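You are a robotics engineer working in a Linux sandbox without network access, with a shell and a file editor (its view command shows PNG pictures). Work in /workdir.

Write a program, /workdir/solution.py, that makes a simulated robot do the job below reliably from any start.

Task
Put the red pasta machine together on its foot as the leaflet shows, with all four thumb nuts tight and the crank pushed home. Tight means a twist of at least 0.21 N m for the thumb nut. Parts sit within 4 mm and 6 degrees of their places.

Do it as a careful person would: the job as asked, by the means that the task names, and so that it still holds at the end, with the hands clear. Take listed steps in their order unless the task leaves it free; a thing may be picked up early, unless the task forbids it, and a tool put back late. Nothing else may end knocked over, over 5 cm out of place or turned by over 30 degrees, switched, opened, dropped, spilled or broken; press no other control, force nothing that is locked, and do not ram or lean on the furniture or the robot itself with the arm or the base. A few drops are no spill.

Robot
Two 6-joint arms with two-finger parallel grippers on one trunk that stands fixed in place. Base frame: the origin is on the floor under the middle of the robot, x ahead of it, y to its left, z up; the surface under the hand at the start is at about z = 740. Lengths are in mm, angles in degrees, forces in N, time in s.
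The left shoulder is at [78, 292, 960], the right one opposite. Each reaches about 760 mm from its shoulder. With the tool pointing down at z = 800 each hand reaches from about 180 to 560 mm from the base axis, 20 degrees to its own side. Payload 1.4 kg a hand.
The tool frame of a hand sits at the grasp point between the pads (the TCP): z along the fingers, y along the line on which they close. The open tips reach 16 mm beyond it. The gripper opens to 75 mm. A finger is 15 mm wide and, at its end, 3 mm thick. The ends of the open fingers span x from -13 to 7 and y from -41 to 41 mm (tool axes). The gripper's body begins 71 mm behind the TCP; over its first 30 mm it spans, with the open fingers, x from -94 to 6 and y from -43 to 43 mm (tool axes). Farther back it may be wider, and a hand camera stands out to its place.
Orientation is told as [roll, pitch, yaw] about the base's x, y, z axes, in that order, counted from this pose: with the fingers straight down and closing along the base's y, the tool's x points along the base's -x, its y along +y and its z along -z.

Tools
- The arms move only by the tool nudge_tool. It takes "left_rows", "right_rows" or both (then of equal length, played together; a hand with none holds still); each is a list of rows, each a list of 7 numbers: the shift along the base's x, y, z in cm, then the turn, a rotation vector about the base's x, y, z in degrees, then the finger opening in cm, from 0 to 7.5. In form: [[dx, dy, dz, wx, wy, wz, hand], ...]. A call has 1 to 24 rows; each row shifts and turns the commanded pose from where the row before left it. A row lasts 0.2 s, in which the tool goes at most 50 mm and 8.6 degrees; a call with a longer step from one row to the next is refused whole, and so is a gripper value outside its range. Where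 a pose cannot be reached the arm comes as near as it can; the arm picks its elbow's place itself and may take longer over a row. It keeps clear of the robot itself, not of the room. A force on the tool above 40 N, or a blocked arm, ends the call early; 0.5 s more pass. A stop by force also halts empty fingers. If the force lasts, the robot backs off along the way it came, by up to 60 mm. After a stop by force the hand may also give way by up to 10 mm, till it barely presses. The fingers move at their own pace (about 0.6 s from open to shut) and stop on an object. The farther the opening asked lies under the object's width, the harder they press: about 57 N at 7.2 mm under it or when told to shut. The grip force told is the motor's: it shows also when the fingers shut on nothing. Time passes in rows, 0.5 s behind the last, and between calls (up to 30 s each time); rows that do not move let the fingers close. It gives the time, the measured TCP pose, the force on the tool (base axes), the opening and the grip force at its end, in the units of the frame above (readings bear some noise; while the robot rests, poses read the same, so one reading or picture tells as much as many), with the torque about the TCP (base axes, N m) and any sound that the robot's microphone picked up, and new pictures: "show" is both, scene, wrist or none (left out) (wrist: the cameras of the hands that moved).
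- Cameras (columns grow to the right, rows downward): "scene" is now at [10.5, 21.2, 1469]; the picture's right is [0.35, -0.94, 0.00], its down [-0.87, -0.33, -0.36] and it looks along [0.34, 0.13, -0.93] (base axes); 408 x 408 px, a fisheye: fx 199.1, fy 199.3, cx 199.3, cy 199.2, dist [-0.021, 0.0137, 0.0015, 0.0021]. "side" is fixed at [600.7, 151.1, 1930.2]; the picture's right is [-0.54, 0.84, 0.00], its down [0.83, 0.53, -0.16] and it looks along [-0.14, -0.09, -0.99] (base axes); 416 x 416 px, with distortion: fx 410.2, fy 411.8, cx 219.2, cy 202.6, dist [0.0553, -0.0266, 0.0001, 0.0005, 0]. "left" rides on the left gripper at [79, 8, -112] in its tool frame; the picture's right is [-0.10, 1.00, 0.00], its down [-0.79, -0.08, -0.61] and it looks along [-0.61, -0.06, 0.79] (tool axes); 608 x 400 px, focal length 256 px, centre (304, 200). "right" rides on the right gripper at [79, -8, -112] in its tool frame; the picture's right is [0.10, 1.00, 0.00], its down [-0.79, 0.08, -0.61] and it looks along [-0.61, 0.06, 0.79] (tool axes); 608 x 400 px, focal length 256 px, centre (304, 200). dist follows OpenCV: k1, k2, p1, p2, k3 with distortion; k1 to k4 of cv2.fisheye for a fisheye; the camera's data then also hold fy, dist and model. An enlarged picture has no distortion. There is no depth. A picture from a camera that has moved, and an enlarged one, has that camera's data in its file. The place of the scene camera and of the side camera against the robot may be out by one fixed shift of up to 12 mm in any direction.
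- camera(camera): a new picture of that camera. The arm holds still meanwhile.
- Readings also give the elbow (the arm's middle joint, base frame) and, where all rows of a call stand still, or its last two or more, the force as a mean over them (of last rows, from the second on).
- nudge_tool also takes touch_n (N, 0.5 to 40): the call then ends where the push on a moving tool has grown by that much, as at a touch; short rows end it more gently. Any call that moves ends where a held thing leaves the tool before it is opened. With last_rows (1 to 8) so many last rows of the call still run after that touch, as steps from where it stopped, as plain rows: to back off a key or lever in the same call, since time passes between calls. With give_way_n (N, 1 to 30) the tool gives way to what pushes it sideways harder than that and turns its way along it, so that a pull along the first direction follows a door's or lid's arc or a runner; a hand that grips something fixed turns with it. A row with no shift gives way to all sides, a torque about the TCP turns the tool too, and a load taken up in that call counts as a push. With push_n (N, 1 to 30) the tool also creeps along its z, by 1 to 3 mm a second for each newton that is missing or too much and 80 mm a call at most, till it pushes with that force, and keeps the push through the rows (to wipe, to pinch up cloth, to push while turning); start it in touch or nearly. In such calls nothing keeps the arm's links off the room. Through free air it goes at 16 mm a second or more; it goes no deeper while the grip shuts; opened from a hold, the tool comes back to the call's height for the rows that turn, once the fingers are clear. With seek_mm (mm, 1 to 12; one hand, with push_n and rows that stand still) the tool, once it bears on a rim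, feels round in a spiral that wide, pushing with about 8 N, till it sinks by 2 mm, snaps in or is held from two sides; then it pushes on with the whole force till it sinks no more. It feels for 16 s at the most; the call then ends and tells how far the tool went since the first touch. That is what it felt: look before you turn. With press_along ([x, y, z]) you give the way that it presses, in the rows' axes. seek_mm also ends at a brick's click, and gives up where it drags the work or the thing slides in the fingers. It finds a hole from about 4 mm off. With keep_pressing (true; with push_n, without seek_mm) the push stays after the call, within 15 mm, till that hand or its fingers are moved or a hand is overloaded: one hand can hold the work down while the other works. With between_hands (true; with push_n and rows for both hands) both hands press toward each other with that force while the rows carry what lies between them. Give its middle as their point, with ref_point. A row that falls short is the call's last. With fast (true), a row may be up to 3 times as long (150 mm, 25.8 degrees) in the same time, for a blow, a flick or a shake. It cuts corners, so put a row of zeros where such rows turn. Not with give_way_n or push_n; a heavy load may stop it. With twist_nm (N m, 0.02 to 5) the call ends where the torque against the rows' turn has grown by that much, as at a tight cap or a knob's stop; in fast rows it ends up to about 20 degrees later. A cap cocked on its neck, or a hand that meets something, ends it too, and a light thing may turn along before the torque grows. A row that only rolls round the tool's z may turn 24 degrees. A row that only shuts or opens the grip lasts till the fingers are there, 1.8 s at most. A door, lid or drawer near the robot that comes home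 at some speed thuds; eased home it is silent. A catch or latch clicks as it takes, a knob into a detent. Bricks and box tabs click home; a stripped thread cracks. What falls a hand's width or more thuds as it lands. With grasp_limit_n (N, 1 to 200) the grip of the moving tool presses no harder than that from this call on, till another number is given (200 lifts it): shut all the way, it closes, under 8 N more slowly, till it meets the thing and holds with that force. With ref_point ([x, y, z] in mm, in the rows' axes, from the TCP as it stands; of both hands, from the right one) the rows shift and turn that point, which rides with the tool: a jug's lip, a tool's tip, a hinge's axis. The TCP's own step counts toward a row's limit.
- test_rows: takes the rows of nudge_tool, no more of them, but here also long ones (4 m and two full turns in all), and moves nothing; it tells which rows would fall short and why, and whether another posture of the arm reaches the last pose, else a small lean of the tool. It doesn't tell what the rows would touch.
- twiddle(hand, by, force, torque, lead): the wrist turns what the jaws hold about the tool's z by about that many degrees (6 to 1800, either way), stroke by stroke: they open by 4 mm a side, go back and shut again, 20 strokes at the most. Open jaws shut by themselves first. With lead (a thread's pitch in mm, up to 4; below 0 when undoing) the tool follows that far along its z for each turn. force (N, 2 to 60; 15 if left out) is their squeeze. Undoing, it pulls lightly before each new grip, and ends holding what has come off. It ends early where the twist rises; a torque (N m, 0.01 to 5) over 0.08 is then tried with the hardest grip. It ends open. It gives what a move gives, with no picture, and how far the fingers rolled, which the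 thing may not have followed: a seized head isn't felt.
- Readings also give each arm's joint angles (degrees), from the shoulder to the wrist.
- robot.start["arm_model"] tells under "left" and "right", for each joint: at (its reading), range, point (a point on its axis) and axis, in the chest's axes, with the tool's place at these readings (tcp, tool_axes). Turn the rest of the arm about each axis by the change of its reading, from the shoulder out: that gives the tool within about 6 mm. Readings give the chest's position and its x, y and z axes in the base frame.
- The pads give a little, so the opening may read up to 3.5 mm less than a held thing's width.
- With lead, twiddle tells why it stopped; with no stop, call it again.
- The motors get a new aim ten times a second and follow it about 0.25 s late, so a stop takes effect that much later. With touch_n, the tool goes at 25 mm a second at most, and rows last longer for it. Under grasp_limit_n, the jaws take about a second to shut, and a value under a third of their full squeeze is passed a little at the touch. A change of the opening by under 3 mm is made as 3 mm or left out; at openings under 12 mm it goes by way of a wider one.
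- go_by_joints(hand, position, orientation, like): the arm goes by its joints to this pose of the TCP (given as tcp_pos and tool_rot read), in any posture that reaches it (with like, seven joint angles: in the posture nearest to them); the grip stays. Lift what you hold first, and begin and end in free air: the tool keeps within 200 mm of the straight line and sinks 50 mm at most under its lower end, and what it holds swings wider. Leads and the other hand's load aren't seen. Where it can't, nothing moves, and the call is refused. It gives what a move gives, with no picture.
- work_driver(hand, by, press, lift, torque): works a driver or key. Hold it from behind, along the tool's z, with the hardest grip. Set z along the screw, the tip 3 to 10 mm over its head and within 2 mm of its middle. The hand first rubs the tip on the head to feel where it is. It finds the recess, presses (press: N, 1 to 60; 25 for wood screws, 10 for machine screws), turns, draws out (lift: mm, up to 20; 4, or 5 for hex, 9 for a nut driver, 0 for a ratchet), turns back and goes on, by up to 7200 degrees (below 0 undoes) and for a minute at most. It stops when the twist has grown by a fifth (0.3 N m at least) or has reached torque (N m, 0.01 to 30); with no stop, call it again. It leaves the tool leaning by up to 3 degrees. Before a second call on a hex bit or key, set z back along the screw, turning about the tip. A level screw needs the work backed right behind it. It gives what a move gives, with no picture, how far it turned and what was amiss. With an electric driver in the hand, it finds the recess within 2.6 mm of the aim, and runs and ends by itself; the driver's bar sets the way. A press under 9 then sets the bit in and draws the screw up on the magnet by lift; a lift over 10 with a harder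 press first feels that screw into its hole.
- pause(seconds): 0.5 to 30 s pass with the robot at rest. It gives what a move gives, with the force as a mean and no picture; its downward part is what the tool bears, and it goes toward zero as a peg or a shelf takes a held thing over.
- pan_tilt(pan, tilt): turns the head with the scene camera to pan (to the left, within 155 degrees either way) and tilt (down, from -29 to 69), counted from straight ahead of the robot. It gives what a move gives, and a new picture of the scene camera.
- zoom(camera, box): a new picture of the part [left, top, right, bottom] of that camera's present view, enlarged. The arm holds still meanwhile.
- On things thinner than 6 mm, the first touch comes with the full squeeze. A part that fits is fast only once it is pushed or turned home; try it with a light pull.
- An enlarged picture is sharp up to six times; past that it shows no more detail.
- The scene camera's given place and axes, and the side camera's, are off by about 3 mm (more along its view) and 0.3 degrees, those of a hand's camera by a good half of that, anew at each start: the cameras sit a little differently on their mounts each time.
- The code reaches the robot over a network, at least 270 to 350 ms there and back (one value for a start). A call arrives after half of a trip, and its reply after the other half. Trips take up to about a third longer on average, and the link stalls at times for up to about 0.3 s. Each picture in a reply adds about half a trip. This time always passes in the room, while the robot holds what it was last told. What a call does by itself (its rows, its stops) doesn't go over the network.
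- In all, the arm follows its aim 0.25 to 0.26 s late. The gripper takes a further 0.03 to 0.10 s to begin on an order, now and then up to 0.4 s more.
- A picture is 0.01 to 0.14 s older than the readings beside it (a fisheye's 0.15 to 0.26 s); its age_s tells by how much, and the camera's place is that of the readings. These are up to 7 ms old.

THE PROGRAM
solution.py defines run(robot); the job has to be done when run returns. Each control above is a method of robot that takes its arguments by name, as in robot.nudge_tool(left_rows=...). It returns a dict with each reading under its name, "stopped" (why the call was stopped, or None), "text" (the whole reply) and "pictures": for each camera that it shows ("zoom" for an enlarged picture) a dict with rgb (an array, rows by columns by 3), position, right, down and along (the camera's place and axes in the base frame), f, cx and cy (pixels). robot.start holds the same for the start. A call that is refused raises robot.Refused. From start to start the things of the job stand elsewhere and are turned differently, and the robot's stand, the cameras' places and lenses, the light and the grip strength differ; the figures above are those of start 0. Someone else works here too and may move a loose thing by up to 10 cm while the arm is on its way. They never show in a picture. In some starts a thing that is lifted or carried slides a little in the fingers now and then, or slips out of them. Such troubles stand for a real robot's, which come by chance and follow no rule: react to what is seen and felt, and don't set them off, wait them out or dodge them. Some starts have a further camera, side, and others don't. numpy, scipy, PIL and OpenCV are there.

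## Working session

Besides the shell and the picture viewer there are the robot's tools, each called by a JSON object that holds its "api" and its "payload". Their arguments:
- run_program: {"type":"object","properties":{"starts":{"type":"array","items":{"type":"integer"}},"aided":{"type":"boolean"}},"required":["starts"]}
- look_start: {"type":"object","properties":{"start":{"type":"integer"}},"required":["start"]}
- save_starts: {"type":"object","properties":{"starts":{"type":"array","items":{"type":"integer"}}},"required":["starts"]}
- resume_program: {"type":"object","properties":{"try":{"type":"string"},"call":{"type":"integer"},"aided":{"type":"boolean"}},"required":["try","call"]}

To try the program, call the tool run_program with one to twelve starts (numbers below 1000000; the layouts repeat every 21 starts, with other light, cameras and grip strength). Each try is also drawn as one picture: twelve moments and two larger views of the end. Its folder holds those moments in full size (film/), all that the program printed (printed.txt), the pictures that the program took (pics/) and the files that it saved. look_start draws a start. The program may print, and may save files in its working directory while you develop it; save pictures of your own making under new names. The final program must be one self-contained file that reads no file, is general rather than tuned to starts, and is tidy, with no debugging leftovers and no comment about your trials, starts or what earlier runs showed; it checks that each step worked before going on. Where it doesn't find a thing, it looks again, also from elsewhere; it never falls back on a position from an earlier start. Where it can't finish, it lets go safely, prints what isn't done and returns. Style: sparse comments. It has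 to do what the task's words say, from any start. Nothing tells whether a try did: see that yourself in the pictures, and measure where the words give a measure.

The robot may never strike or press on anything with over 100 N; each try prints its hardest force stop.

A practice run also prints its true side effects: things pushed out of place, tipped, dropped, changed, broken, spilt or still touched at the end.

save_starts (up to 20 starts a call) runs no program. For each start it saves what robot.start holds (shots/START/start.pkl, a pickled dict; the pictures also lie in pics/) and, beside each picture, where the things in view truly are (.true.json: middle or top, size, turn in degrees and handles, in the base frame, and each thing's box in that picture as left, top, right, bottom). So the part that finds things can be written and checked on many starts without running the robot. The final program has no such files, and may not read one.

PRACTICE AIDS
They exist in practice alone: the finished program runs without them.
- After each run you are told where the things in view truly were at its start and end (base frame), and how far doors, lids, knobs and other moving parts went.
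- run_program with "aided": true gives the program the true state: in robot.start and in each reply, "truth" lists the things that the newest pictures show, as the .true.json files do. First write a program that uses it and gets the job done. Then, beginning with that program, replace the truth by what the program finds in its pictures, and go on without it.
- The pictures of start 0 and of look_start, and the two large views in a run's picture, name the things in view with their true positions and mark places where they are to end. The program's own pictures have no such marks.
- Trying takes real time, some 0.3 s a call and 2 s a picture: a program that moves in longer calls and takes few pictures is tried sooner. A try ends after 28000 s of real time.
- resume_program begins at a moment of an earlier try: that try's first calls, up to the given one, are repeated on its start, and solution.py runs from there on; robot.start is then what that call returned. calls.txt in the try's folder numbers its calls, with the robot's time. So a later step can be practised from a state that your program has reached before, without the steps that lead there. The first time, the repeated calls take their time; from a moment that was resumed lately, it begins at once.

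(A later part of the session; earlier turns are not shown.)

```bash
cd /workdir && sed -n 290,545p src/g_plan.py
```

```text
            return None
        costs = self.drops(arm, arm.held, inv(arm.in_hand)[None], np.array([arm.width + 2]), np.zeros(1), targets, leeway=leeway)
        return targets[np.argmin(costs)] if np.isfinite(costs).any() else None

    def pickable(self, thing, grasps, place):
        """Per arm, the grasps that it can take on a part at a place: indices, costs and finger gaps."""
        among, options = np.flatnonzero((place @ grasps.tools)[:, 2, 2] < -0.1), {}
        for arm in self.arms:
            cost, gaps = self.picks(arm, thing, place, grasps, among)
            cost += thing.shunned(arm, grasps.tools[among])
            i = np.argsort(cost)[:np.isfinite(cost).sum()]
            if len(i):
                options[arm] = among[i], cost[i], gaps[i]
        return options

    def hardship(self, thing, place):
        """How hard a part at a place will be to pinch once the machine stands."""
        self.bench.fixtures['machine'] = Thing('machine', self.bench.foot.place)
        options = self.pickable(thing, self.grasps(thing.kind), place)
        del self.bench.fixtures['machine']
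        return min((costs[0] for _, costs, _ in options.values()), default=np.inf)

    def best_move(self, thing, grasps, options, targets, most=2000):
        best = None
        for arm, (among, costs, gaps) in options.items():
            i = np.flatnonzero(~(grasps.rough[among] & targets[0].final))[:most]
            if len(i):
                total = self.drops(arm, thing, grasps.grips[among[i]], grasps.widths[among[i]], costs[i], targets,
                                   best.cost if best else np.inf)
                g, t = np.unravel_index(np.argmin(total), total.shape)
                if np.isfinite(total[g, t]):
                    best = Move(arm, grasps, among[i[g]], gaps[i[g]], targets[t], total[g, t])
        return best

    def spots(self, thing, rests, count=140):
        """Free places on the table's near part to set a part down at."""
        shape, yaws = thing.shape, range(0, 360, 30)
        turned = np.array([self.bench.rested(shape, rz(a) @ r, np.zeros(3)) for r in rests for a in yaws])
        grid = np.mgrid[280:500:25, -500:501:25, :1].reshape(3, -1).T
        places = np.concatenate([raised(turned, at) for at in grid[self.bench.on_table(grid, 35)]])
        points = carried(places, shape.at[::len(shape.at) // 40])
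        room = np.where(self.bench.on_table(points, 15).all(1), self.clearance(points, 0, [thing], 45, False), 0)
        room[(self.bench.floor(points) > TABLE_Z).any(1)] = 0
        room = np.minimum(room, self.bench.foot.shape.distance(apply(inv(self.bench.foot.place), points)).min(1) / 1.6)
        places, room = places[room > 14], room[room > 14]
        chosen = np.argsort(-room - 35 * RANDOM.random(len(room)))
        return [Target(places[i], 60 / room[i]) for i in chosen[:count * 4]]

    def finishing_costs(self, thing, goals, spots):
        """What it would cost to take a part from each spot to its goal, going by reach alone at the spot."""
        grasps, places = self.grasps(thing.kind), np.array([s.place for s in spots])
        best = np.full(len(spots), np.inf)
        for arm in self.arms:
            among = np.flatnonzero(~grasps.rough)
            costs = self.drops(arm, thing, grasps.tools[among], grasps.widths[among], grasps.costs[among], goals, 30, 0, 1000).min(1)
            i = np.argsort(costs)[:min(np.isfinite(costs).sum(), 150)]
            if len(i):
                tools = places[:, None] @ grasps.tools[among[i]]
                low = carried(tools.reshape(-1, 4, 4), LOWEST)[..., 2].min(1).reshape(tools.shape[:2]) < TABLE_Z + 0.7
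                best = np.minimum(best, (self.strain(arm, tools, HOVER * UP)[1] + costs[i] + np.where(low, np.inf, 0)).min(1))
        return best

    def waystations(self, thing, goals):
        """Spots to set a part down at, each with what it would still cost from there."""
        nearest = nearest_rest(thing)
        spots = self.spots(thing, [RESTS[thing.kind][0]] + [nearest] * (nearest is not RESTS[thing.kind][0]))
        left = self.finishing_costs(thing, goals, spots) if spots else np.array([])
        good = np.array([s.place for s, cost in zip(spots, left) if np.isfinite(cost)])
        for spot, cost in zip(spots, left):
            if np.isinf(cost):
                apart = (3 - np.einsum('nij,ij->n', good[:, :3, :3], spot.place[:3, :3])
                         + norm(good[:, :3, 3] - spot.place[:3, 3], axis=1) / 150).min() if len(good) else 0
                cost = 25 + 3 * apart
            spot.cost += cost
        return spots

    def stroke(self, nut):
        """The arm and the tool poses of the longest stroke that turns a nut clockwise on its stud."""
        best = (0, None, None)
        for arm, tilt in itertools.product(self.arms, range(-54, 55, 9)):
            turns = [rz(a) @ ry(tilt) @ DOWN for a in range(0, -720, -6)]
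            tools = np.array([pose(turn, apply(nut.place, (0, 0, 12)) - turn @ PINCH) for turn in turns])
            q, cost = self.strain(arm, tools, -10 * UP, 40, 8)
            free = np.isfinite(cost)
            if free.any():
                free[free] = self.arm_clearance(arm, q[free], [28, 48], [nut], 6) > 0.5
            first = 0
            for i in np.flatnonzero(free):
                first = first if i and free[i - 1] and np.abs(q[i] - q[i - 1]).max() < 25 else i
                start = max(first, i - 32)
                worth = (i - start) / (1 + cost[start:i + 1].mean() / 12)
                best = max(best, (worth, arm, tools[start:i + 1]), key=lambda b: b[0])
        if not best[0]:
            raise Trouble('the nut cannot be turned')
        return best[1:]

    def pushing_grip(self, crank, seat):
        """The arm and the grip on the crank's hub with which it is best pushed in."""
        grasps, push, best = self.grasps('crank'), np.r_[seat[:3, 1], 0, 0, 0], (np.inf, None, None)
        among = np.flatnonzero(norm(carried(grasps.tools, PINCH[None])[:, 0, ::2], axis=1) < 4)
        for arm in self.arms:
            costs = self.picks(arm, crank, seat, grasps, among)[0] / 3 + crank.shunned(arm, grasps.tools[among])
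            for i in np.flatnonzero(np.isfinite(costs)):
                q = arm.joints(seat @ grasps.tools[among[i]])
                cost = costs[i] + 100 * np.abs(torques(arm.side, q, seat[:3, 3], push)[3:]).max() + (16 - slack(q)).clip(0)
                best = min(best, (cost, arm, grasps.tools[among[i]]), key=lambda b: b[0])
        if best[1] is None:
            raise Trouble('the crank cannot be pushed')
        return best[1:]

    def plan(self, thing, goals, aside=False):
        """The next move for a part: to its goal or, where that is out of reach or awkward, to a better place."""
        grasps = self.grasps(thing.kind)
        options = self.pickable(thing, grasps, thing.place)
        direct = None if aside else self.best_move(thing, grasps, options, goals)
        if direct and direct.cost < 13 + 6 * (thing.moves + (thing.kind == 'crank')):
            return direct
        moves, tiers = [direct], [(grasps, options)]
        if min((costs[0] for _, costs, _ in options.values()), default=np.inf) > 14 and thing.kind not in ROUND:
            grasps = grasps.slanted(thing.shape, lambda tools: self.within_reach(thing.place @ tools))
            tiers.append((grasps, self.pickable(thing, grasps, thing.place)))
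        spots = any(options for _, options in tiers) and self.waystations(thing, goals)
        moves += [self.best_move(thing, grasps, options, spots, 120) for grasps, options in tiers if spots]
        return min(filter(None, moves), key=lambda move: move.cost + move.target.final * (3 - 6 * thing.moves), default=None)

    def within_reach(self, tools):
        low = carried(tools.reshape(-1, 4, 4), LOWEST)[..., 2].min(1).reshape(tools.shape[:-2]) < TABLE_Z
        return ~low & np.any([np.isfinite(self.strain(arm, tools, HOVER * UP)[1]) for arm in self.arms], 0)

    def slides(self, thing):
        """The shifts over the table that a part has room for, each with how hard it would be to pinch there."""
        points, rated = apply(thing.place, thing.shape.at[::len(thing.shape.at) // 60]), []
        least = min(3, self.clearance(points[None], 0, [thing], 3, False)[0] - 0.5)
        for way in (rz(a) @ X for a in np.arange(0, 360, 22.5)):
            path = points + np.arange(5, 141, 5)[:, None, None] * way
            room = np.where(self.bench.on_table(path, 20).all(1), self.clearance(path, 0, [thing], 30, False), -np.inf)
            for k in range(5, int(np.cumprod(room > least).sum()), 4):
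                place = shifted(thing.place, 5 * (k + 1) * way)
                x, y, _ = apply(place, thing.shape.middle)
                cost = min(1.5 * self.hardship(thing, place), 15 + np.hypot(x - 60, abs(y) - 300) / 15)
                rated.append((cost + k / 20 + 20 / room[k].clip(2) + 6 / room[2:k].min().clip(1), 5 * (k + 1) * way))
        return sorted(rated, key=lambda r: r[0])

    def drag(self, thing):
        """How to slide a part under the shut fingers to a better place: arm, tool pose at the touch, and shift."""
        shape, place, middle = thing.shape, thing.place, thing.middle()
        half = (shape.high - shape.low) / 2 * (np.abs(place[2, :3]) < 0.7)
        sizes = [np.linspace(-h + 6, h - 6, 2 * int(min(h / 12, 2)) + 1) if h > 14 else [0] for h in half]
        best = (np.inf, None, None, None)
        for worth, shift in self.slides(thing)[:30]:
            if worth > best[0]:
                break
            way = unit(shift)
            tops = apply(place, shape.middle + np.array(list(itertools.product(*sizes)))) - 5 * way * (thing.kind == 'nut')
            for top in tops:
                under = [depth_along([thing.body()], top + 100 * UP + a * way, -UP[None])[0] for a in (0, 1)]
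                if not np.isfinite(under).all():
                    continue
                lead = (top - middle) @ way
                cost = worth + norm(np.cross(top - middle, way)[2]) / 6 + max(0, -lead) / 8 + 12 * max(0, under[1] - under[0])
                for arm in self.arms if cost < best[0] else ():
                    strain, tool = self.fingertip(arm, thing, top + (100 - under[0]) * UP, shift)
                    best = min(best, (cost + strain, arm, tool, shift), key=lambda b: b[0])
        return best

    def fingertip(self, arm, thing, point, shift):
        """The best way for an arm to hold its shut fingers on a point and on along a shift, and its cost."""
        heading = np.degrees(np.arctan2(point[1] - 300 * arm.side, point[0] - 60))
        turns = rz(heading) @ FINGERTIP_TURNS
        corners = np.einsum('nij,kj->nki', turns, [(x, y, 16) for x in (-6, 6) for y in (-2.8, 2.8)])
        weights = np.exp(-corners[..., 2:] + corners[..., 2:].min(1, keepdims=True))
        tools = np.tile(np.eye(4), (len(turns), 1, 1))
        tools[:, :3, :3], tools[:, :3, 3] = turns, point - np.sum(corners * weights, 1) / weights.sum(1)
        cost = np.maximum(*[self.strain(arm, raised(tools, at), 25 * UP, 26, 2)[1] for at in (0 * shift, shift)])
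        i = np.argsort(cost)[:min(np.isfinite(cost).sum(), 300)]
        room = np.full(len(i), 6.0)
        for at, but in [(share * shift, [thing]) for share in (0, 1, 0.5, 0.25, 0.75)] + [(8 * UP, [])]:
            if len(i):
                room = np.minimum(room, self.arm_clearance(arm, arm.joints(raised(tools[i], at)), [0], but, 6))
                i, room = i[room > 0.5], room[room > 0.5]
        cost = cost[i] + 8 / room
        return (cost.min(), tools[i[np.argmin(cost)]]) if len(i) else (np.inf, None)


FINGERTIP_TURNS = np.array([ry(-lean) @ rx(roll) @ rz(spin) @ DOWN for lean in [0, 12, 22, 31, *range(38, 66, 3)]
                            for roll in range(-36, 37, 12) for spin in range(-110, 111, 20)])
RANDOM = np.random.default_rng(1)
# The corners of the hand that can be lowest.
LOWEST = np.array([(6, 0, 16), (-6, 0, 16), (-25, 0, -5), (-65, 0, -38), (-100, 0, -62), (110, 0, -105)], float)


# ---------------------------------------------------------------- the leaflet's steps

# Per part: how far from its seat it meets narrow places, with how much it feels along x and y at each,
# and how closely it has to be aimed at the first.
GATES = {'dial frame': ({105: (1, 1)}, (1.2, 1.2, 1, 2, 2, 1.5)), 'crank frame': ({105: (1, 1)}, (1.2, 1.2, 1, 2, 2, 1.5)),
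         'chute': ({62: (0.4, 1), 4: (1, 0.4)}, (2, 1.0, 1, 2.5, 3, 1.2)),
         'scraper': ({22: (1, 0.4), 12: (0.5, 1)}, (1.1, 1.2, 1, 0.7, 4, 0.5)),
         'bearing': ({10: (1, 1)}, (1.0, 1.0, 1, 2.5, 2.5, 1.5)),
         'roller': ({18: (1, 0.6), 6.4: (0.4, 1)}, (1.3, 1.0, 1, 1.5, 8, 0.8)),
         'yoke': ({43: (1, 1)}, (1.2, 1.2, 1, 2, 2, 1.5)), 'nut': ({11: (1, 1)}, (0.8, 0.8, 1, 2.5, 2.5, 20)),
         'hopper': ({9: (1, 1)}, (1.3, 1.3, 1, 1.5, 3, 0.9)), 'crank': ({21.4: (1, 1)}, (1.2, 1, 1.2, 2, 10, 2))}


ROUND = {'nut': Z, 'roller': Y, 'crank': Y}


def misfit(thing, seat):
    """How far a part is from its seat; 1 is as far as may be."""
    off = offset(inv(seat) @ thing.place, np.eye(4))
    off[3:] *= 1 - ROUND.get(thing.kind, 0)
    return max(norm(thing.middle() - apply(seat, thing.shape.middle)) / 3.2, norm(off[3:]) / 5)


def lead_ins(kind):
    """Ways into a close fit, told at its gate: the pose to land in, then stages of pose, sideways wrench and rows.

    Held askew, the part dips a corner in, and is pushed along till the walls line it up."""
    def dipped(turn, corner, at):
        return pose(turn, at - turn @ corner)

    ways = []
    for a, b in itertools.product(BOTH, BOTH) if kind == 'bearing' else ():
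        first = dipped(ry(4.5 * a) @ rx(-6.5 * b), (11.5 * a, 7 * b, 0), (9.9 * a, 5.4 * b, -1.3))
        push = np.array([2.4 * a, 2.4 * b, 0, 0, 0, 0])
        ways.append((first, [(shifted(first, (2 * a, 2 * b, -2.5)), push, 9), (pose(EYE, -5 * UP), push / 2, 5)]))
    for a in BOTH if kind == 'scraper' else ():
        first, push = dipped(ry(22 * a), (2 * a, 0, 0), (0, 0, -0.5)), np.array([2.0 * a, 0, 0, 0, 0, 0])
        ways.append((first, [(shifted(first, (1.5 * a, 0, -3)), push, 7), (pose(EYE, (0.5 * a, 0, -5)), push / 2, 8)]))
    return ways


def goals_for(kind, seat):
    """The poses in which a part sits right, or from which it drops or swings into its seat."""
    entry = max(GATES[kind][0]) + 14
    if kind == 'crank':
        turned = {a: seat @ pose(ry(a)) for a in range(-110, 111, 10)}
        return [Target(place, abs(a) / 14, entry, -seat[:3, 1], place,
                       onward=apply(turned[np.clip(a, -30, 30)], HANDLE) - apply(place, HANDLE)) for a, place in turned.items()]
    turns = [rz(a) for a in range(0, 360, 15 if kind == 'nut' else PERIOD.get(kind, 360))]
    if kind == 'roller':
        turns = [turn @ ry(a) for turn in turns for a in range(-60, 61, 12)]
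    drops = {'chute': (0, 2, 4, 6), 'roller': (0, 6, 12)}.get(kind, (0,))
    return [Target(seat @ pose(turn, drop * UP), drop / 3, entry - drop, UP, seat @ pose(turn), kind == 'nut')
            for turn in turns for drop in drops]


STEPS = [[('dial frame', (0, STUD_Y, 0), 0), ('crank frame', (0, -STUD_Y, 0), 180)],
         [('chute', (0, 0, 0), 0)],
         [('scraper', (a * ROLLER_X, 0, 40), 0) for a in (1, -1)],
         [('bearing', (a * ROLLER_X, b * STUD_Y, 52), 0) for a in (1, -1) for b in BOTH],
         [('roller', (a * ROLLER_X, 0, 68.1), 0) for a in (1, -1)],
         [('yoke', (0, b * STUD_Y, FRAME_TOP), 0) for b in BOTH],
         [('nut', (a * STUD_X, b * STUD_Y, YOKE_TOP), 0) for a in (1, -1) for b in BOTH],
         [('hopper', (0, 0, YOKE_TOP), 0)],
         [('crank', (0, -110, 30), 0)]]
```

```bash
cd /workdir && cat src/h_eyes.py src/j_job.py
```

```text
# ---------------------------------------------------------------- looking

class Eyes:
    """Takes pictures and reads from them where the arms, the machine and the parts are."""

    def __init__(self, robot, bench, arms):
        self.robot, self.bench, self.arms = robot, bench, arms
        self.whole, self.head_shift = None, np.eye(4)

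    def overview(self):
        """The whole table through the head camera, enlarged piece by piece."""
        whole = self.whole = self.robot.pan_tilt(pan=0, tilt=55)['pictures']['scene']
        pixels = to_pixels(whole, [(x, y, TABLE_Z) for x in (215, 500, 870) for y in (-700, 0, 700)])
        low, high, tile = pixels.min(0), pixels.max(0), whole['rgb'].shape[1] / 5
        xs, ys = (np.linspace(a, b - tile, int(np.ceil((b - a) / (0.9 * tile) - 0.1))) for a, b in zip(low, high))
        tiles = [self.robot.zoom(camera='scene', box=[*map(float, (x, y, x + tile, y + tile))])['pictures']['zoom']
                 for x in xs for y in ys]
        return View(stitched(whole, tiles), picture_place(whole))

    def survey(self):
        view = self.overview()
        told = view.place
        self.bench.survey(view)
        self.head_shift = view.place @ inv(told)

    def look(self, arm, points=None, margin=12.0):
        """A picture from a hand's camera, enlarged to the points if there are any."""
        size = arm.lens.size
        low, high = np.zeros(2), size
        if points is not None:
            arm.lens.place = arm.camera()
            pixels, margin = arm.lens.pixels(points), margin * arm.lens.scale(points.mean(0))
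            low, high = (pixels.min(0) - margin).clip(0, size), (pixels.max(0) + margin).clip(0, size)
        span = size * np.clip(((high - low) / size).max(), 0.2, 1)
        low = ((low + high - span) / 2).clip(0, size - span)
        picture = self.robot.zoom(camera=arm.name, box=[*map(float, low), *map(float, low + span)])['pictures']['zoom']
        arm.note_picture(picture)
        return View(picture, arm.camera())

    def machine(self):
        return [self.bench.foot.body()] + [t.body() for t in self.bench.things if t.fitted]

    def loose(self, arm):
        return [t.body() for t in self.bench.things if not t.fitted] + arm.gripper()

    def anchor(self, arm, view):
        """Sets the arm's error right by the machine in a picture; tells whether that worked."""
        bodies, screens, start = self.machine(), self.loose(arm), np.eye(4)
        shape, place = bodies[0]
        centre = apply(place, shape.middle)
        doubt = 4 * arm.doubt(centre) + spread(EYE, 1, 1, 1, 0.3, 0.3, 0.3)
        off = np.sqrt(np.trace(doubt[:3, :3])) / 2
        if off > 6:
            view.classify().hide(arm.gripper())
            start = view.locate(shape, place, 4 * off, (-24, -12, 0, 12, 24), (-8, -4, 0, 4, 8)) @ inv(place)
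            screens = arm.gripper()
        first = int(np.clip(2.5 * off * view.scale(centre), 7, 16))
        fit = view.fit(bodies, doubt, screens, start, (first,) * (1 + (off > 6)) + (first * 2 // 3, 5, 4))
        if fit.quality < 0.72:
            others = [view.fit(bodies, doubt, screens, shifted(fit.motion, s * step), (14, 9, 5, 4))
                      for step in (view.place[:3, :3] * (4, 4, 7)).T for s in BOTH]
            fit = max([fit] + others, key=lambda f: f.quality + 0.04 * (f is fit))
        self.note(view, 'anchor', fit, bodies, screens)  # DEBUG
        if fit.quality < 0.4 or fit.count < 150:
            return False
        arm.learn(lambda error: arm.camera(error=error), inv(fit.motion) @ view.place, centre, fit.information)
        view.place = inv(fit.motion) @ view.place
        return True

    def glance(self, point):
        """The machine round a point through the head camera, whose place is set right by it."""
        at, half = to_pixels(self.whole, apply(inv(self.head_shift), point)), self.whole['rgb'].shape[1] / 12
        picture = self.robot.zoom(camera='scene', box=[*map(float, at - half), *map(float, at + half)])['pictures']['zoom']
        view = View(picture, self.head_shift @ picture_place(picture))
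        view.balls = np.array([(*apply(links[int(k)], centre), radius) for links in (arm.links() for arm in self.arms)
                               for k, *centre, radius in ARM_BALLS])
        screens = self.loose(self.arms[0]) + self.arms[1].gripper()
        fit = view.fit(self.machine(), spread(EYE, 2, 2, 2, 0.3, 0.3, 0.3), screens, reaches=(7, 5, 4))
        self.note(view, 'glance', fit, self.machine(), screens)  # DEBUG
        if fit.quality > 0.4 and fit.count > 200:
            self.head_shift, view.place = inv(fit.motion) @ self.head_shift, inv(fit.motion) @ view.place
        return view

    def gauge_fingers(self, arm, view):
        """Learns how the camera sits on the hand from the fingers in its picture."""
        place_of = lambda error: nudged(arm.mount, error[9:15])
        view.place, fingers = place_of(arm.error), arm.gripper(np.eye(4))[:2]
        fit = view.fit(fingers, spread(EYE, 2.5, 2.5, 2.5, 0.25, 0.25, 0.25), reaches=(16, 12, 8, 5, 4))
        self.note(view, 'fingers', fit, fingers, [])  # DEBUG
        if fit.quality > 0.3:
            arm.learn(place_of, inv(fit.motion) @ view.place, fit.centre, fit.information, (0.6, 0.5))

    def level(self, arm, view, thing, fit):
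        """A part that lies flat on the table tells how high and how upright the camera is."""
        flat = self.bench.rested(thing.shape, levelled(thing), thing.middle())
        off = offset(flat, thing.place)
        if norm(off[3:]) < 4 and abs(off[2]) < 14 and not self.bench.near_rack(thing.shape, thing.place):
            planar = fit.information[:, [0, 1, 5]]
            information = fit.information - planar @ np.linalg.solve(planar[[0, 1, 5]] + 1e-4 * EYE, planar.T)
            seen = flat @ inv(thing.place) @ view.place
            arm.learn(lambda error: arm.camera(error=error), seen, thing.middle(), information, (1.2, 0.8))
            thing.place, view.place = arm.camera() @ inv(view.place) @ thing.place, arm.camera()

    def spot(self, arm, thing, doubt):
        """Finds a loose part afresh within some mm of where it was; tells whether it is there."""
        bench = self.bench
        if bench.in_machine(thing):
            return self.fix(arm, thing)
        view = self.look(arm, apply(thing.place, thing.shape.corners), 12 + 2 * doubt)
        screens = bench.bodies([thing]) + arm.gripper()
        bench.prepare(view, screens)
        seen = bench.refind(view, thing, screens, doubt)
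        if doubt > 3 and (thing.upset or not seen.good or seen.quality < 0.62):
            others = [s for rest in RESTS[thing.kind] for s in bench.search(
                view, thing.kind, bench.turns(thing.kind, rest), view.pixels(thing.middle()), 30, screens, 3)]
            log('     others', [(round(s.score), round(s.outline), s.good, s.place[2, :3]) for s in [seen] + others])  # DEBUG
            seen = max([seen] + others, key=lambda s: s.good * (s.score + 6 * s.outline) * (1.15 if s is seen else 1))
        self.note_sighting(view, thing, [seen], screens)  # DEBUG
        if seen.good:
            thing.place, thing.upset = seen.place, False
            if doubt > 3:
                self.level(arm, view, thing, seen.fit)
                if thing.kind in FRAMES:
                    bench.tell_frames_apart(view, [thing], arm.gripper())
        return seen.good

    def weigh(self, views, thing, start, covariance, screens, first=10):
        """Fits a part from a start in one or two pictures: how much speaks for the outcome, the fit and the place."""
        fit = views[0].fit([(thing.shape, start)], covariance, screens, np.eye(4), (first, first * 2 // 3, 5, 4), *views[1:])
        place, rating = fit.motion @ start, 6 * (fit.quality - 0.4) * fit.count / views[0].scale(fit.centre)
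        if MAIN_MATERIAL[thing.kind] in (RED, BRASS, BLUE):
            rating += sum(view.classify().colour_fit((thing.shape, place), screens) for view in views) * min(1, 20 / thing.shape.radius) ** 0.5
        return rating, fit, place

    def gauge_load(self, arm, view, slip=1.0, head=None):
        """Measures how the part sits in the hand; tells whether it was seen there."""
        thing, tool = arm.held, view.place @ inv(arm.camera()) @ arm.tool()
        screens, pinch, across = arm.gripper(tool) + self.bench.bodies([thing]), apply(tool, PINCH), tool[:3, 1]
        reach = lever(apply(tool @ arm.in_hand, thing.shape.middle) - pinch)
        doubt = reach @ spread(tool, 2.5 * slip, 1.2, 2.5 * slip, 1.5 * slip, 4 * slip, 1.5 * slip) @ reach.T
        views, first = [view] + [head] * bool(head), int(np.clip(3 * slip * view.scale(pinch), 6, 18))
        rating, fit, place = self.weigh(views, thing, tool @ arm.in_hand, doubt, screens, first)
        for again in range(2):
            if fit.quality > 0.66 and (again or not head):
                break
            down = unit(np.cross(across, place[:3, np.argmax((thing.shape.high - thing.shape.low) * (1 - np.abs(across @ place[:3, :3])))]))
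            twists = [np.r_[s * a * np.cross(down, across) + b * down, 0, 0, 0] for s in BOTH
                      for a, b in ((4, 0), (8, 0), (14, 0), (20, 0), (0, 4 * s), (0, 8 * s), (6, 4), (6, -4)) if a < thing.shape.radius / 2]
            twists += [np.r_[0, 0, 0, s * a * across] for s in BOTH for a in (5, 10, 16, 24, 33, 45, 60)[:3 if fit.quality > 0.66 else 7]]
            other = max((self.weigh(views, thing, nudged(place, twist, pinch), doubt, screens, first) for twist in twists),
                        key=lambda o: o[0])
            if other[1].quality < 0.5 or other[0] < rating * (1.01 if head else 1.15):
                break
            rating, fit, place = other
        self.note(view, 'load', Fit(place @ inv(tool @ arm.in_hand), apply(tool @ arm.in_hand, thing.shape.middle), 0, fit.quality, fit.count), [(thing.shape, tool @ arm.in_hand)], screens)  # DEBUG
        if head: overlay(head, 'headload', [([(thing.shape, place)], (255, 255, 0))], screens)  # DEBUG
        if fit.quality < 0.4:
            return False
        arm.in_hand = inv(arm.tool()) @ place
        arm.carry()
        return True

    def fix(self, arm, thing):
        """Finds a part in or on the machine near where it is thought to be, with two cameras; tells whether it is there."""
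        view = self.look(arm, apply(thing.place, thing.shape.corners), 40)
        self.anchor(arm, view)
        views, screens = [view, self.glance(thing.middle())], self.bench.bodies([thing]) + arm.gripper()
        rating, fit, place = self.weigh(views, thing, thing.place, spread(EYE, 1.2, 1.2, 1.5, 1, 1, 1), screens)
        for size in (8, 5, 3):
            if fit.quality > 0.66:
                break
            turns = np.clip(size * 70 / thing.shape.radius * np.array([1, 2, 1]), 0, 35)
            starts = [nudged(place, RANDOM.normal(size=6) * np.r_[size, size, size, turns], apply(place, thing.shape.middle))
                      for _ in range(30)]
            doubt = spread(EYE, 5, 5, 5, 5, 8, 5)
            rough = sorted((self.weigh(views[1:], thing, start, doubt, screens, 12) for start in starts), key=lambda r: -r[0])
            other = max((self.weigh(views, thing, r[2], doubt, screens, 16) for r in rough[:8]), key=lambda r: r[0])
            rating, fit, place = other if other[0] > rating + 0.25 * abs(rating) else (rating, fit, place)
        self.note(view, 'fix', Fit(place @ inv(thing.place), thing.middle(), 0, fit.quality, fit.count), [thing.body()], screens)  # DEBUG
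        overlay(views[1], 'headfix', [([(thing.shape, place)], (255, 255, 0))], screens)  # DEBUG
        if fit.quality > 0.5:
            thing.place = place
        return fit.quality > 0.5

    def check_seat(self, arm, thing, seat):
        """Looks at a part that has been let go; tells whether it sits as it should."""
        thing.place, thing.fitted = seat, False
        if not self.fix(arm, thing):
            raise Lost(thing)
        if misfit(thing, seat) < 1:
            thing.place, thing.fitted = seat, True
        return thing.fitted

    def gauge_nut(self, arm, nut):
        """Measures how high a nut stands on its stud."""
        view = self.look(arm, apply(nut.place, nut.shape.corners), 28)
        self.anchor(arm, view)
        screens = self.bench.bodies([nut]) + arm.gripper()
        fits = [view.fit([nut.body()], spread(EYE, 0.6, 0.6, 2.5, 0.7, 0.7, 10), screens, shifted(np.eye(4), z * UP), (8, 5, 4))
                for z in (0, -1.5)]
        fit = max(fits, key=lambda f: f.quality)
        self.note(view, 'nut', fit, [nut.body()], screens)  # DEBUG
        if fit.quality < 0.33:
            raise Lost(nut)
        nut.place = shifted(nut.place, fit.twist[2] * UP)

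    def gauge_crank(self, arm, crank, seat):
        """Measures how far the crank stands out and how it hangs."""
        view = self.look(arm, apply(seat, crank.shape.corners), 40)
        self.anchor(arm, view)
        screens = self.bench.bodies([crank]) + arm.gripper()
        places = [seat @ pose(rx(out / 2) @ ry(a), (0, -out, 0)) for a in range(-24, 25, 6) for out in (0, 5, 10)]
        fits = [view.fit([(crank.shape, p)], spread(seat, 2, 2.5, 0.6, 1.5, 4, 1), screens, reaches=(10, 6, 4)) for p in places]
        fit, place = max(zip(fits, places), key=lambda r: (r[0].quality - 0.45) * r[0].count)
        self.note(view, 'crank', fit, [(crank.shape, place)], screens)  # DEBUG
        if fit.quality < 0.55:
            raise Lost(crank)
        crank.place = fit.motion @ place
        log('   crank', offset(inv(seat) @ crank.place, np.eye(4)), true_of('crank', crank.middle()))  # DEBUG
        return offset(inv(seat) @ crank.place, np.eye(4))

    def review(self, view, screens, sway=0.0):
        """Forgets the loose parts that a picture doesn't show where they were, and looks for the missing ones."""
        bench = self.bench
        for thing in [t for t in bench.things if not t.fitted]:
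            others = bench.bodies([thing]) + screens
            if view.inside(view.pixels(thing.middle()), 20):
                bench.prepare(view, others)
                seen = bench.settle(view, thing.kind, thing.place, others, 3)
                if seen.shown > 0.5 and not seen.good:
                    log('   forgot', thing.kind, thing.middle(), seen.agreement, seen.quality)  # DEBUG
                    bench.things.remove(thing)
        for fallen in (False, True):
            if bench.missing():
                found = bench.discover(view, screens, sway, fallen)
                for thing in found:
                    thing.upset = True
                log('   found', [(t.kind, t.middle()) for t in found], 'missing', bench.missing())  # DEBUG
        overlay(view, 'review', [(bench.bodies(), (255, 255, 0))], screens)  # DEBUG

    def look_over(self):
        view = self.overview()
        fit = view.fit(self.machine(), spread(EYE, 10, 10, 10, 0.4, 0.4, 0.4), reaches=(6, 4, 4),
                       start=inv(self.head_shift))
        view.place = inv(fit.motion) @ view.place
        self.review(view, [])


# ---------------------------------------------------------------- the job

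class Job:
    def __init__(self, robot):
        self.bench, self.arms = Bench(), [Arm(robot, name) for name in SIDES]
        self.eyes, self.planner = Eyes(robot, self.bench, self.arms), Planner(self.bench, self.arms)
        self.hands = Hands(self.arms, self.bench, self.eyes, self.planner)
        self.to_do, self.placed = [slot for step in STEPS for slot in step], None

    def begin(self):
        for arm in self.arms:
            lifted = np.r_[0.7 * arm.q[0], PARK[1:]]
            arm.follow(arm.sweep(arm.q, lifted) + arm.sweep(lifted, ALOFT))
            arm.parked = True
        self.eyes.survey()

    def seat(self, slot):
        return self.bench.foot.place @ pose(rz(slot[2]), slot[1])

    def shift(self, thing, dearest=50):
        """One go at bringing a part to a handier place; tells whether there was a way."""
        goals = goals_for(thing.kind, self.seat(next(slot for slot in self.to_do if slot[0] == thing.kind)))
        move = self.planner.plan(thing, goals, True)
        if move:
            self.carry(thing, move, goals)
            return True
        cost, *drag = self.planner.drag(thing)
        if cost < dearest:
            log('== drag', thing.kind, drag[0].name, thing.middle(), drag[2], 'cost %.1f' % cost)  # DEBUG
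            thing.moves += 1
            self.hands.drag(thing, *drag)
        return cost < dearest

    def clear_back(self):
        """Fetches a part that the machine would hide from the hands; tells whether there was one."""
        for thing in self.bench.things:
            x, y, _ = apply(inv(self.bench.foot.place), thing.middle())
            if x > 50 and abs(y) < 170 and thing.kind not in FRAMES and thing.moves < 3:
                if np.isinf(self.planner.hardship(thing, thing.place)) and self.shift(thing, 90):
                    return True
        return False

    def fetch(self, things):
        """One go at bringing one of these parts within reach, if need be by moving its neighbours away."""
        loose = [t for t in self.bench.things if not t.fitted and not self.bench.in_machine(t)]
        things = [t for t in things if t in loose]
        gaps = {other: min(t.shape.distance(apply(inv(t.place) @ other.place, other.shape.at)).min() for t in things)
                for other in loose if things and other not in things and not other.moves}
        neighbours = sorted((other for other in gaps if gaps[other] < 70), key=gaps.get)
        return any(self.shift(t) for t in things + neighbours) or any(self.shift(t, np.inf) for t in things)

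    def carry(self, thing, move, goals):
        """Picks a part up; gives the goal that it can be taken to, or sets it down."""
        arm = move.arm
        log('== %s %s from' % (thing.kind, arm.name), thing.middle(), 'to', move.target.place[:3, 3], 'cost %.1f final %d rough %d gap %d' % (move.cost, move.target.final, move.rough, move.gap), 'lean', lean(thing.place @ move.tool), lean(move.target.place @ move.grip), 'slant', rotvec(inv(move.grip) @ move.tool).round(), 'pinch', apply(move.grip, PINCH), move.grip[:3, 1])  # DEBUG
        self.hands.pick(thing, move)
        target = self.planner.best_target(arm, goals if move.target.final else [move.target])
        target = target or self.planner.best_target(arm, self.planner.waystations(thing, goals))
        if not target:
            return self.hands.put_back(arm)
        return target if target.final else self.hands.set_down(arm, target)

    def mount(self, kind, seat):
        """One go at bringing a part of this kind to its seat or nearer to it."""
        goals, things = goals_for(kind, seat), [t for t in self.bench.things if t.kind == kind and not t.fitted]
        plans = [plan for plan in ((self.planner.plan(t, goals), t) for t in things) if plan[0]]
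        if not plans:
            if self.fetch(things):
                return
            raise Trouble(f'no {kind} can be reached')
        move, thing = min(plans, key=lambda plan: plan[0].cost + 6 * (not plan[0].target.final))
        arm, target = move.arm, self.carry(thing, move, goals)
        if not target:
            return
        log('   goal', offset(target.place, seat), 'lean', lean(target.place @ inv(arm.in_hand)))  # DEBUG
        thing.failures.append((arm, move.tool))
        self.hands.insert(arm, target)
        thing.fitted, self.placed, thing.failures = True, thing, []
        if kind == 'crank':
            self.hands.swing_down(arm, seat)
        self.hands.let_go(arm, self.hands.release_opening(arm))
        if kind not in ('nut', 'crank') and not self.eyes.check_seat(arm, thing, target.seat):
            self.placed = None
            raise Trouble(f'the {kind} does not sit right')

    def step(self, slot):
        """One go at a step of the leaflet; tells whether it is done."""
        kind, seat = slot[0], self.seat(slot)
        if not any(t.fitted for t in self.bench.things) and self.clear_back():
            return False
        if not self.placed:
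            self.mount(kind, seat)
            if self.placed and kind in ('nut', 'crank'): self.checkpoint()  # DEBUG
        if not self.placed:
            return False
        if kind == 'nut':
            self.hands.screw_down(self.placed, seat)
        if kind == 'crank':
            self.hands.push_home(self.placed, seat)
        self.placed = None
        return True

    def search(self):
        for arm in self.arms:
            if np.abs(arm.q - ALOFT).max() > 12:
                self.hands.travel(arm, ALOFT)
        self.eyes.look_over()

    def recover(self, trouble):
        """Brings the hands back to being empty and in free air."""
        for arm in self.arms:
            thing = arm.held
            if thing and thing.fitted:
                self.hands.let_go(arm, arm.width + 16)
            elif thing and (isinstance(trouble, Slipped) or arm.width < 1):
                self.bench.things.remove(thing)
                self.hands.let_go(arm, max(arm.opening, 30))
            elif thing:
                self.hands.put_back(arm)
        if isinstance(trouble, Lost):
            self.bench.things.remove(trouble.thing)
            self.placed = None

    def work(self):
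        trouble = None
        for _ in range(120):
            if not self.to_do:
                break
            try:
                if trouble:
                    self.recover(trouble)
                trouble = None
                self.checkpoint()  # DEBUG
                if self.bench.missing():
                    self.search()
                if self.step(self.to_do[0]):
                    self.to_do.pop(0)
            except Trouble as error:
                trouble = error
                log('TROUBLE', error)  # DEBUG
                self.troubles = getattr(self, 'troubles', 0) + 1  # DEBUG
                if self.troubles > SETUP.get('troubles', 4): raise  # DEBUG
```

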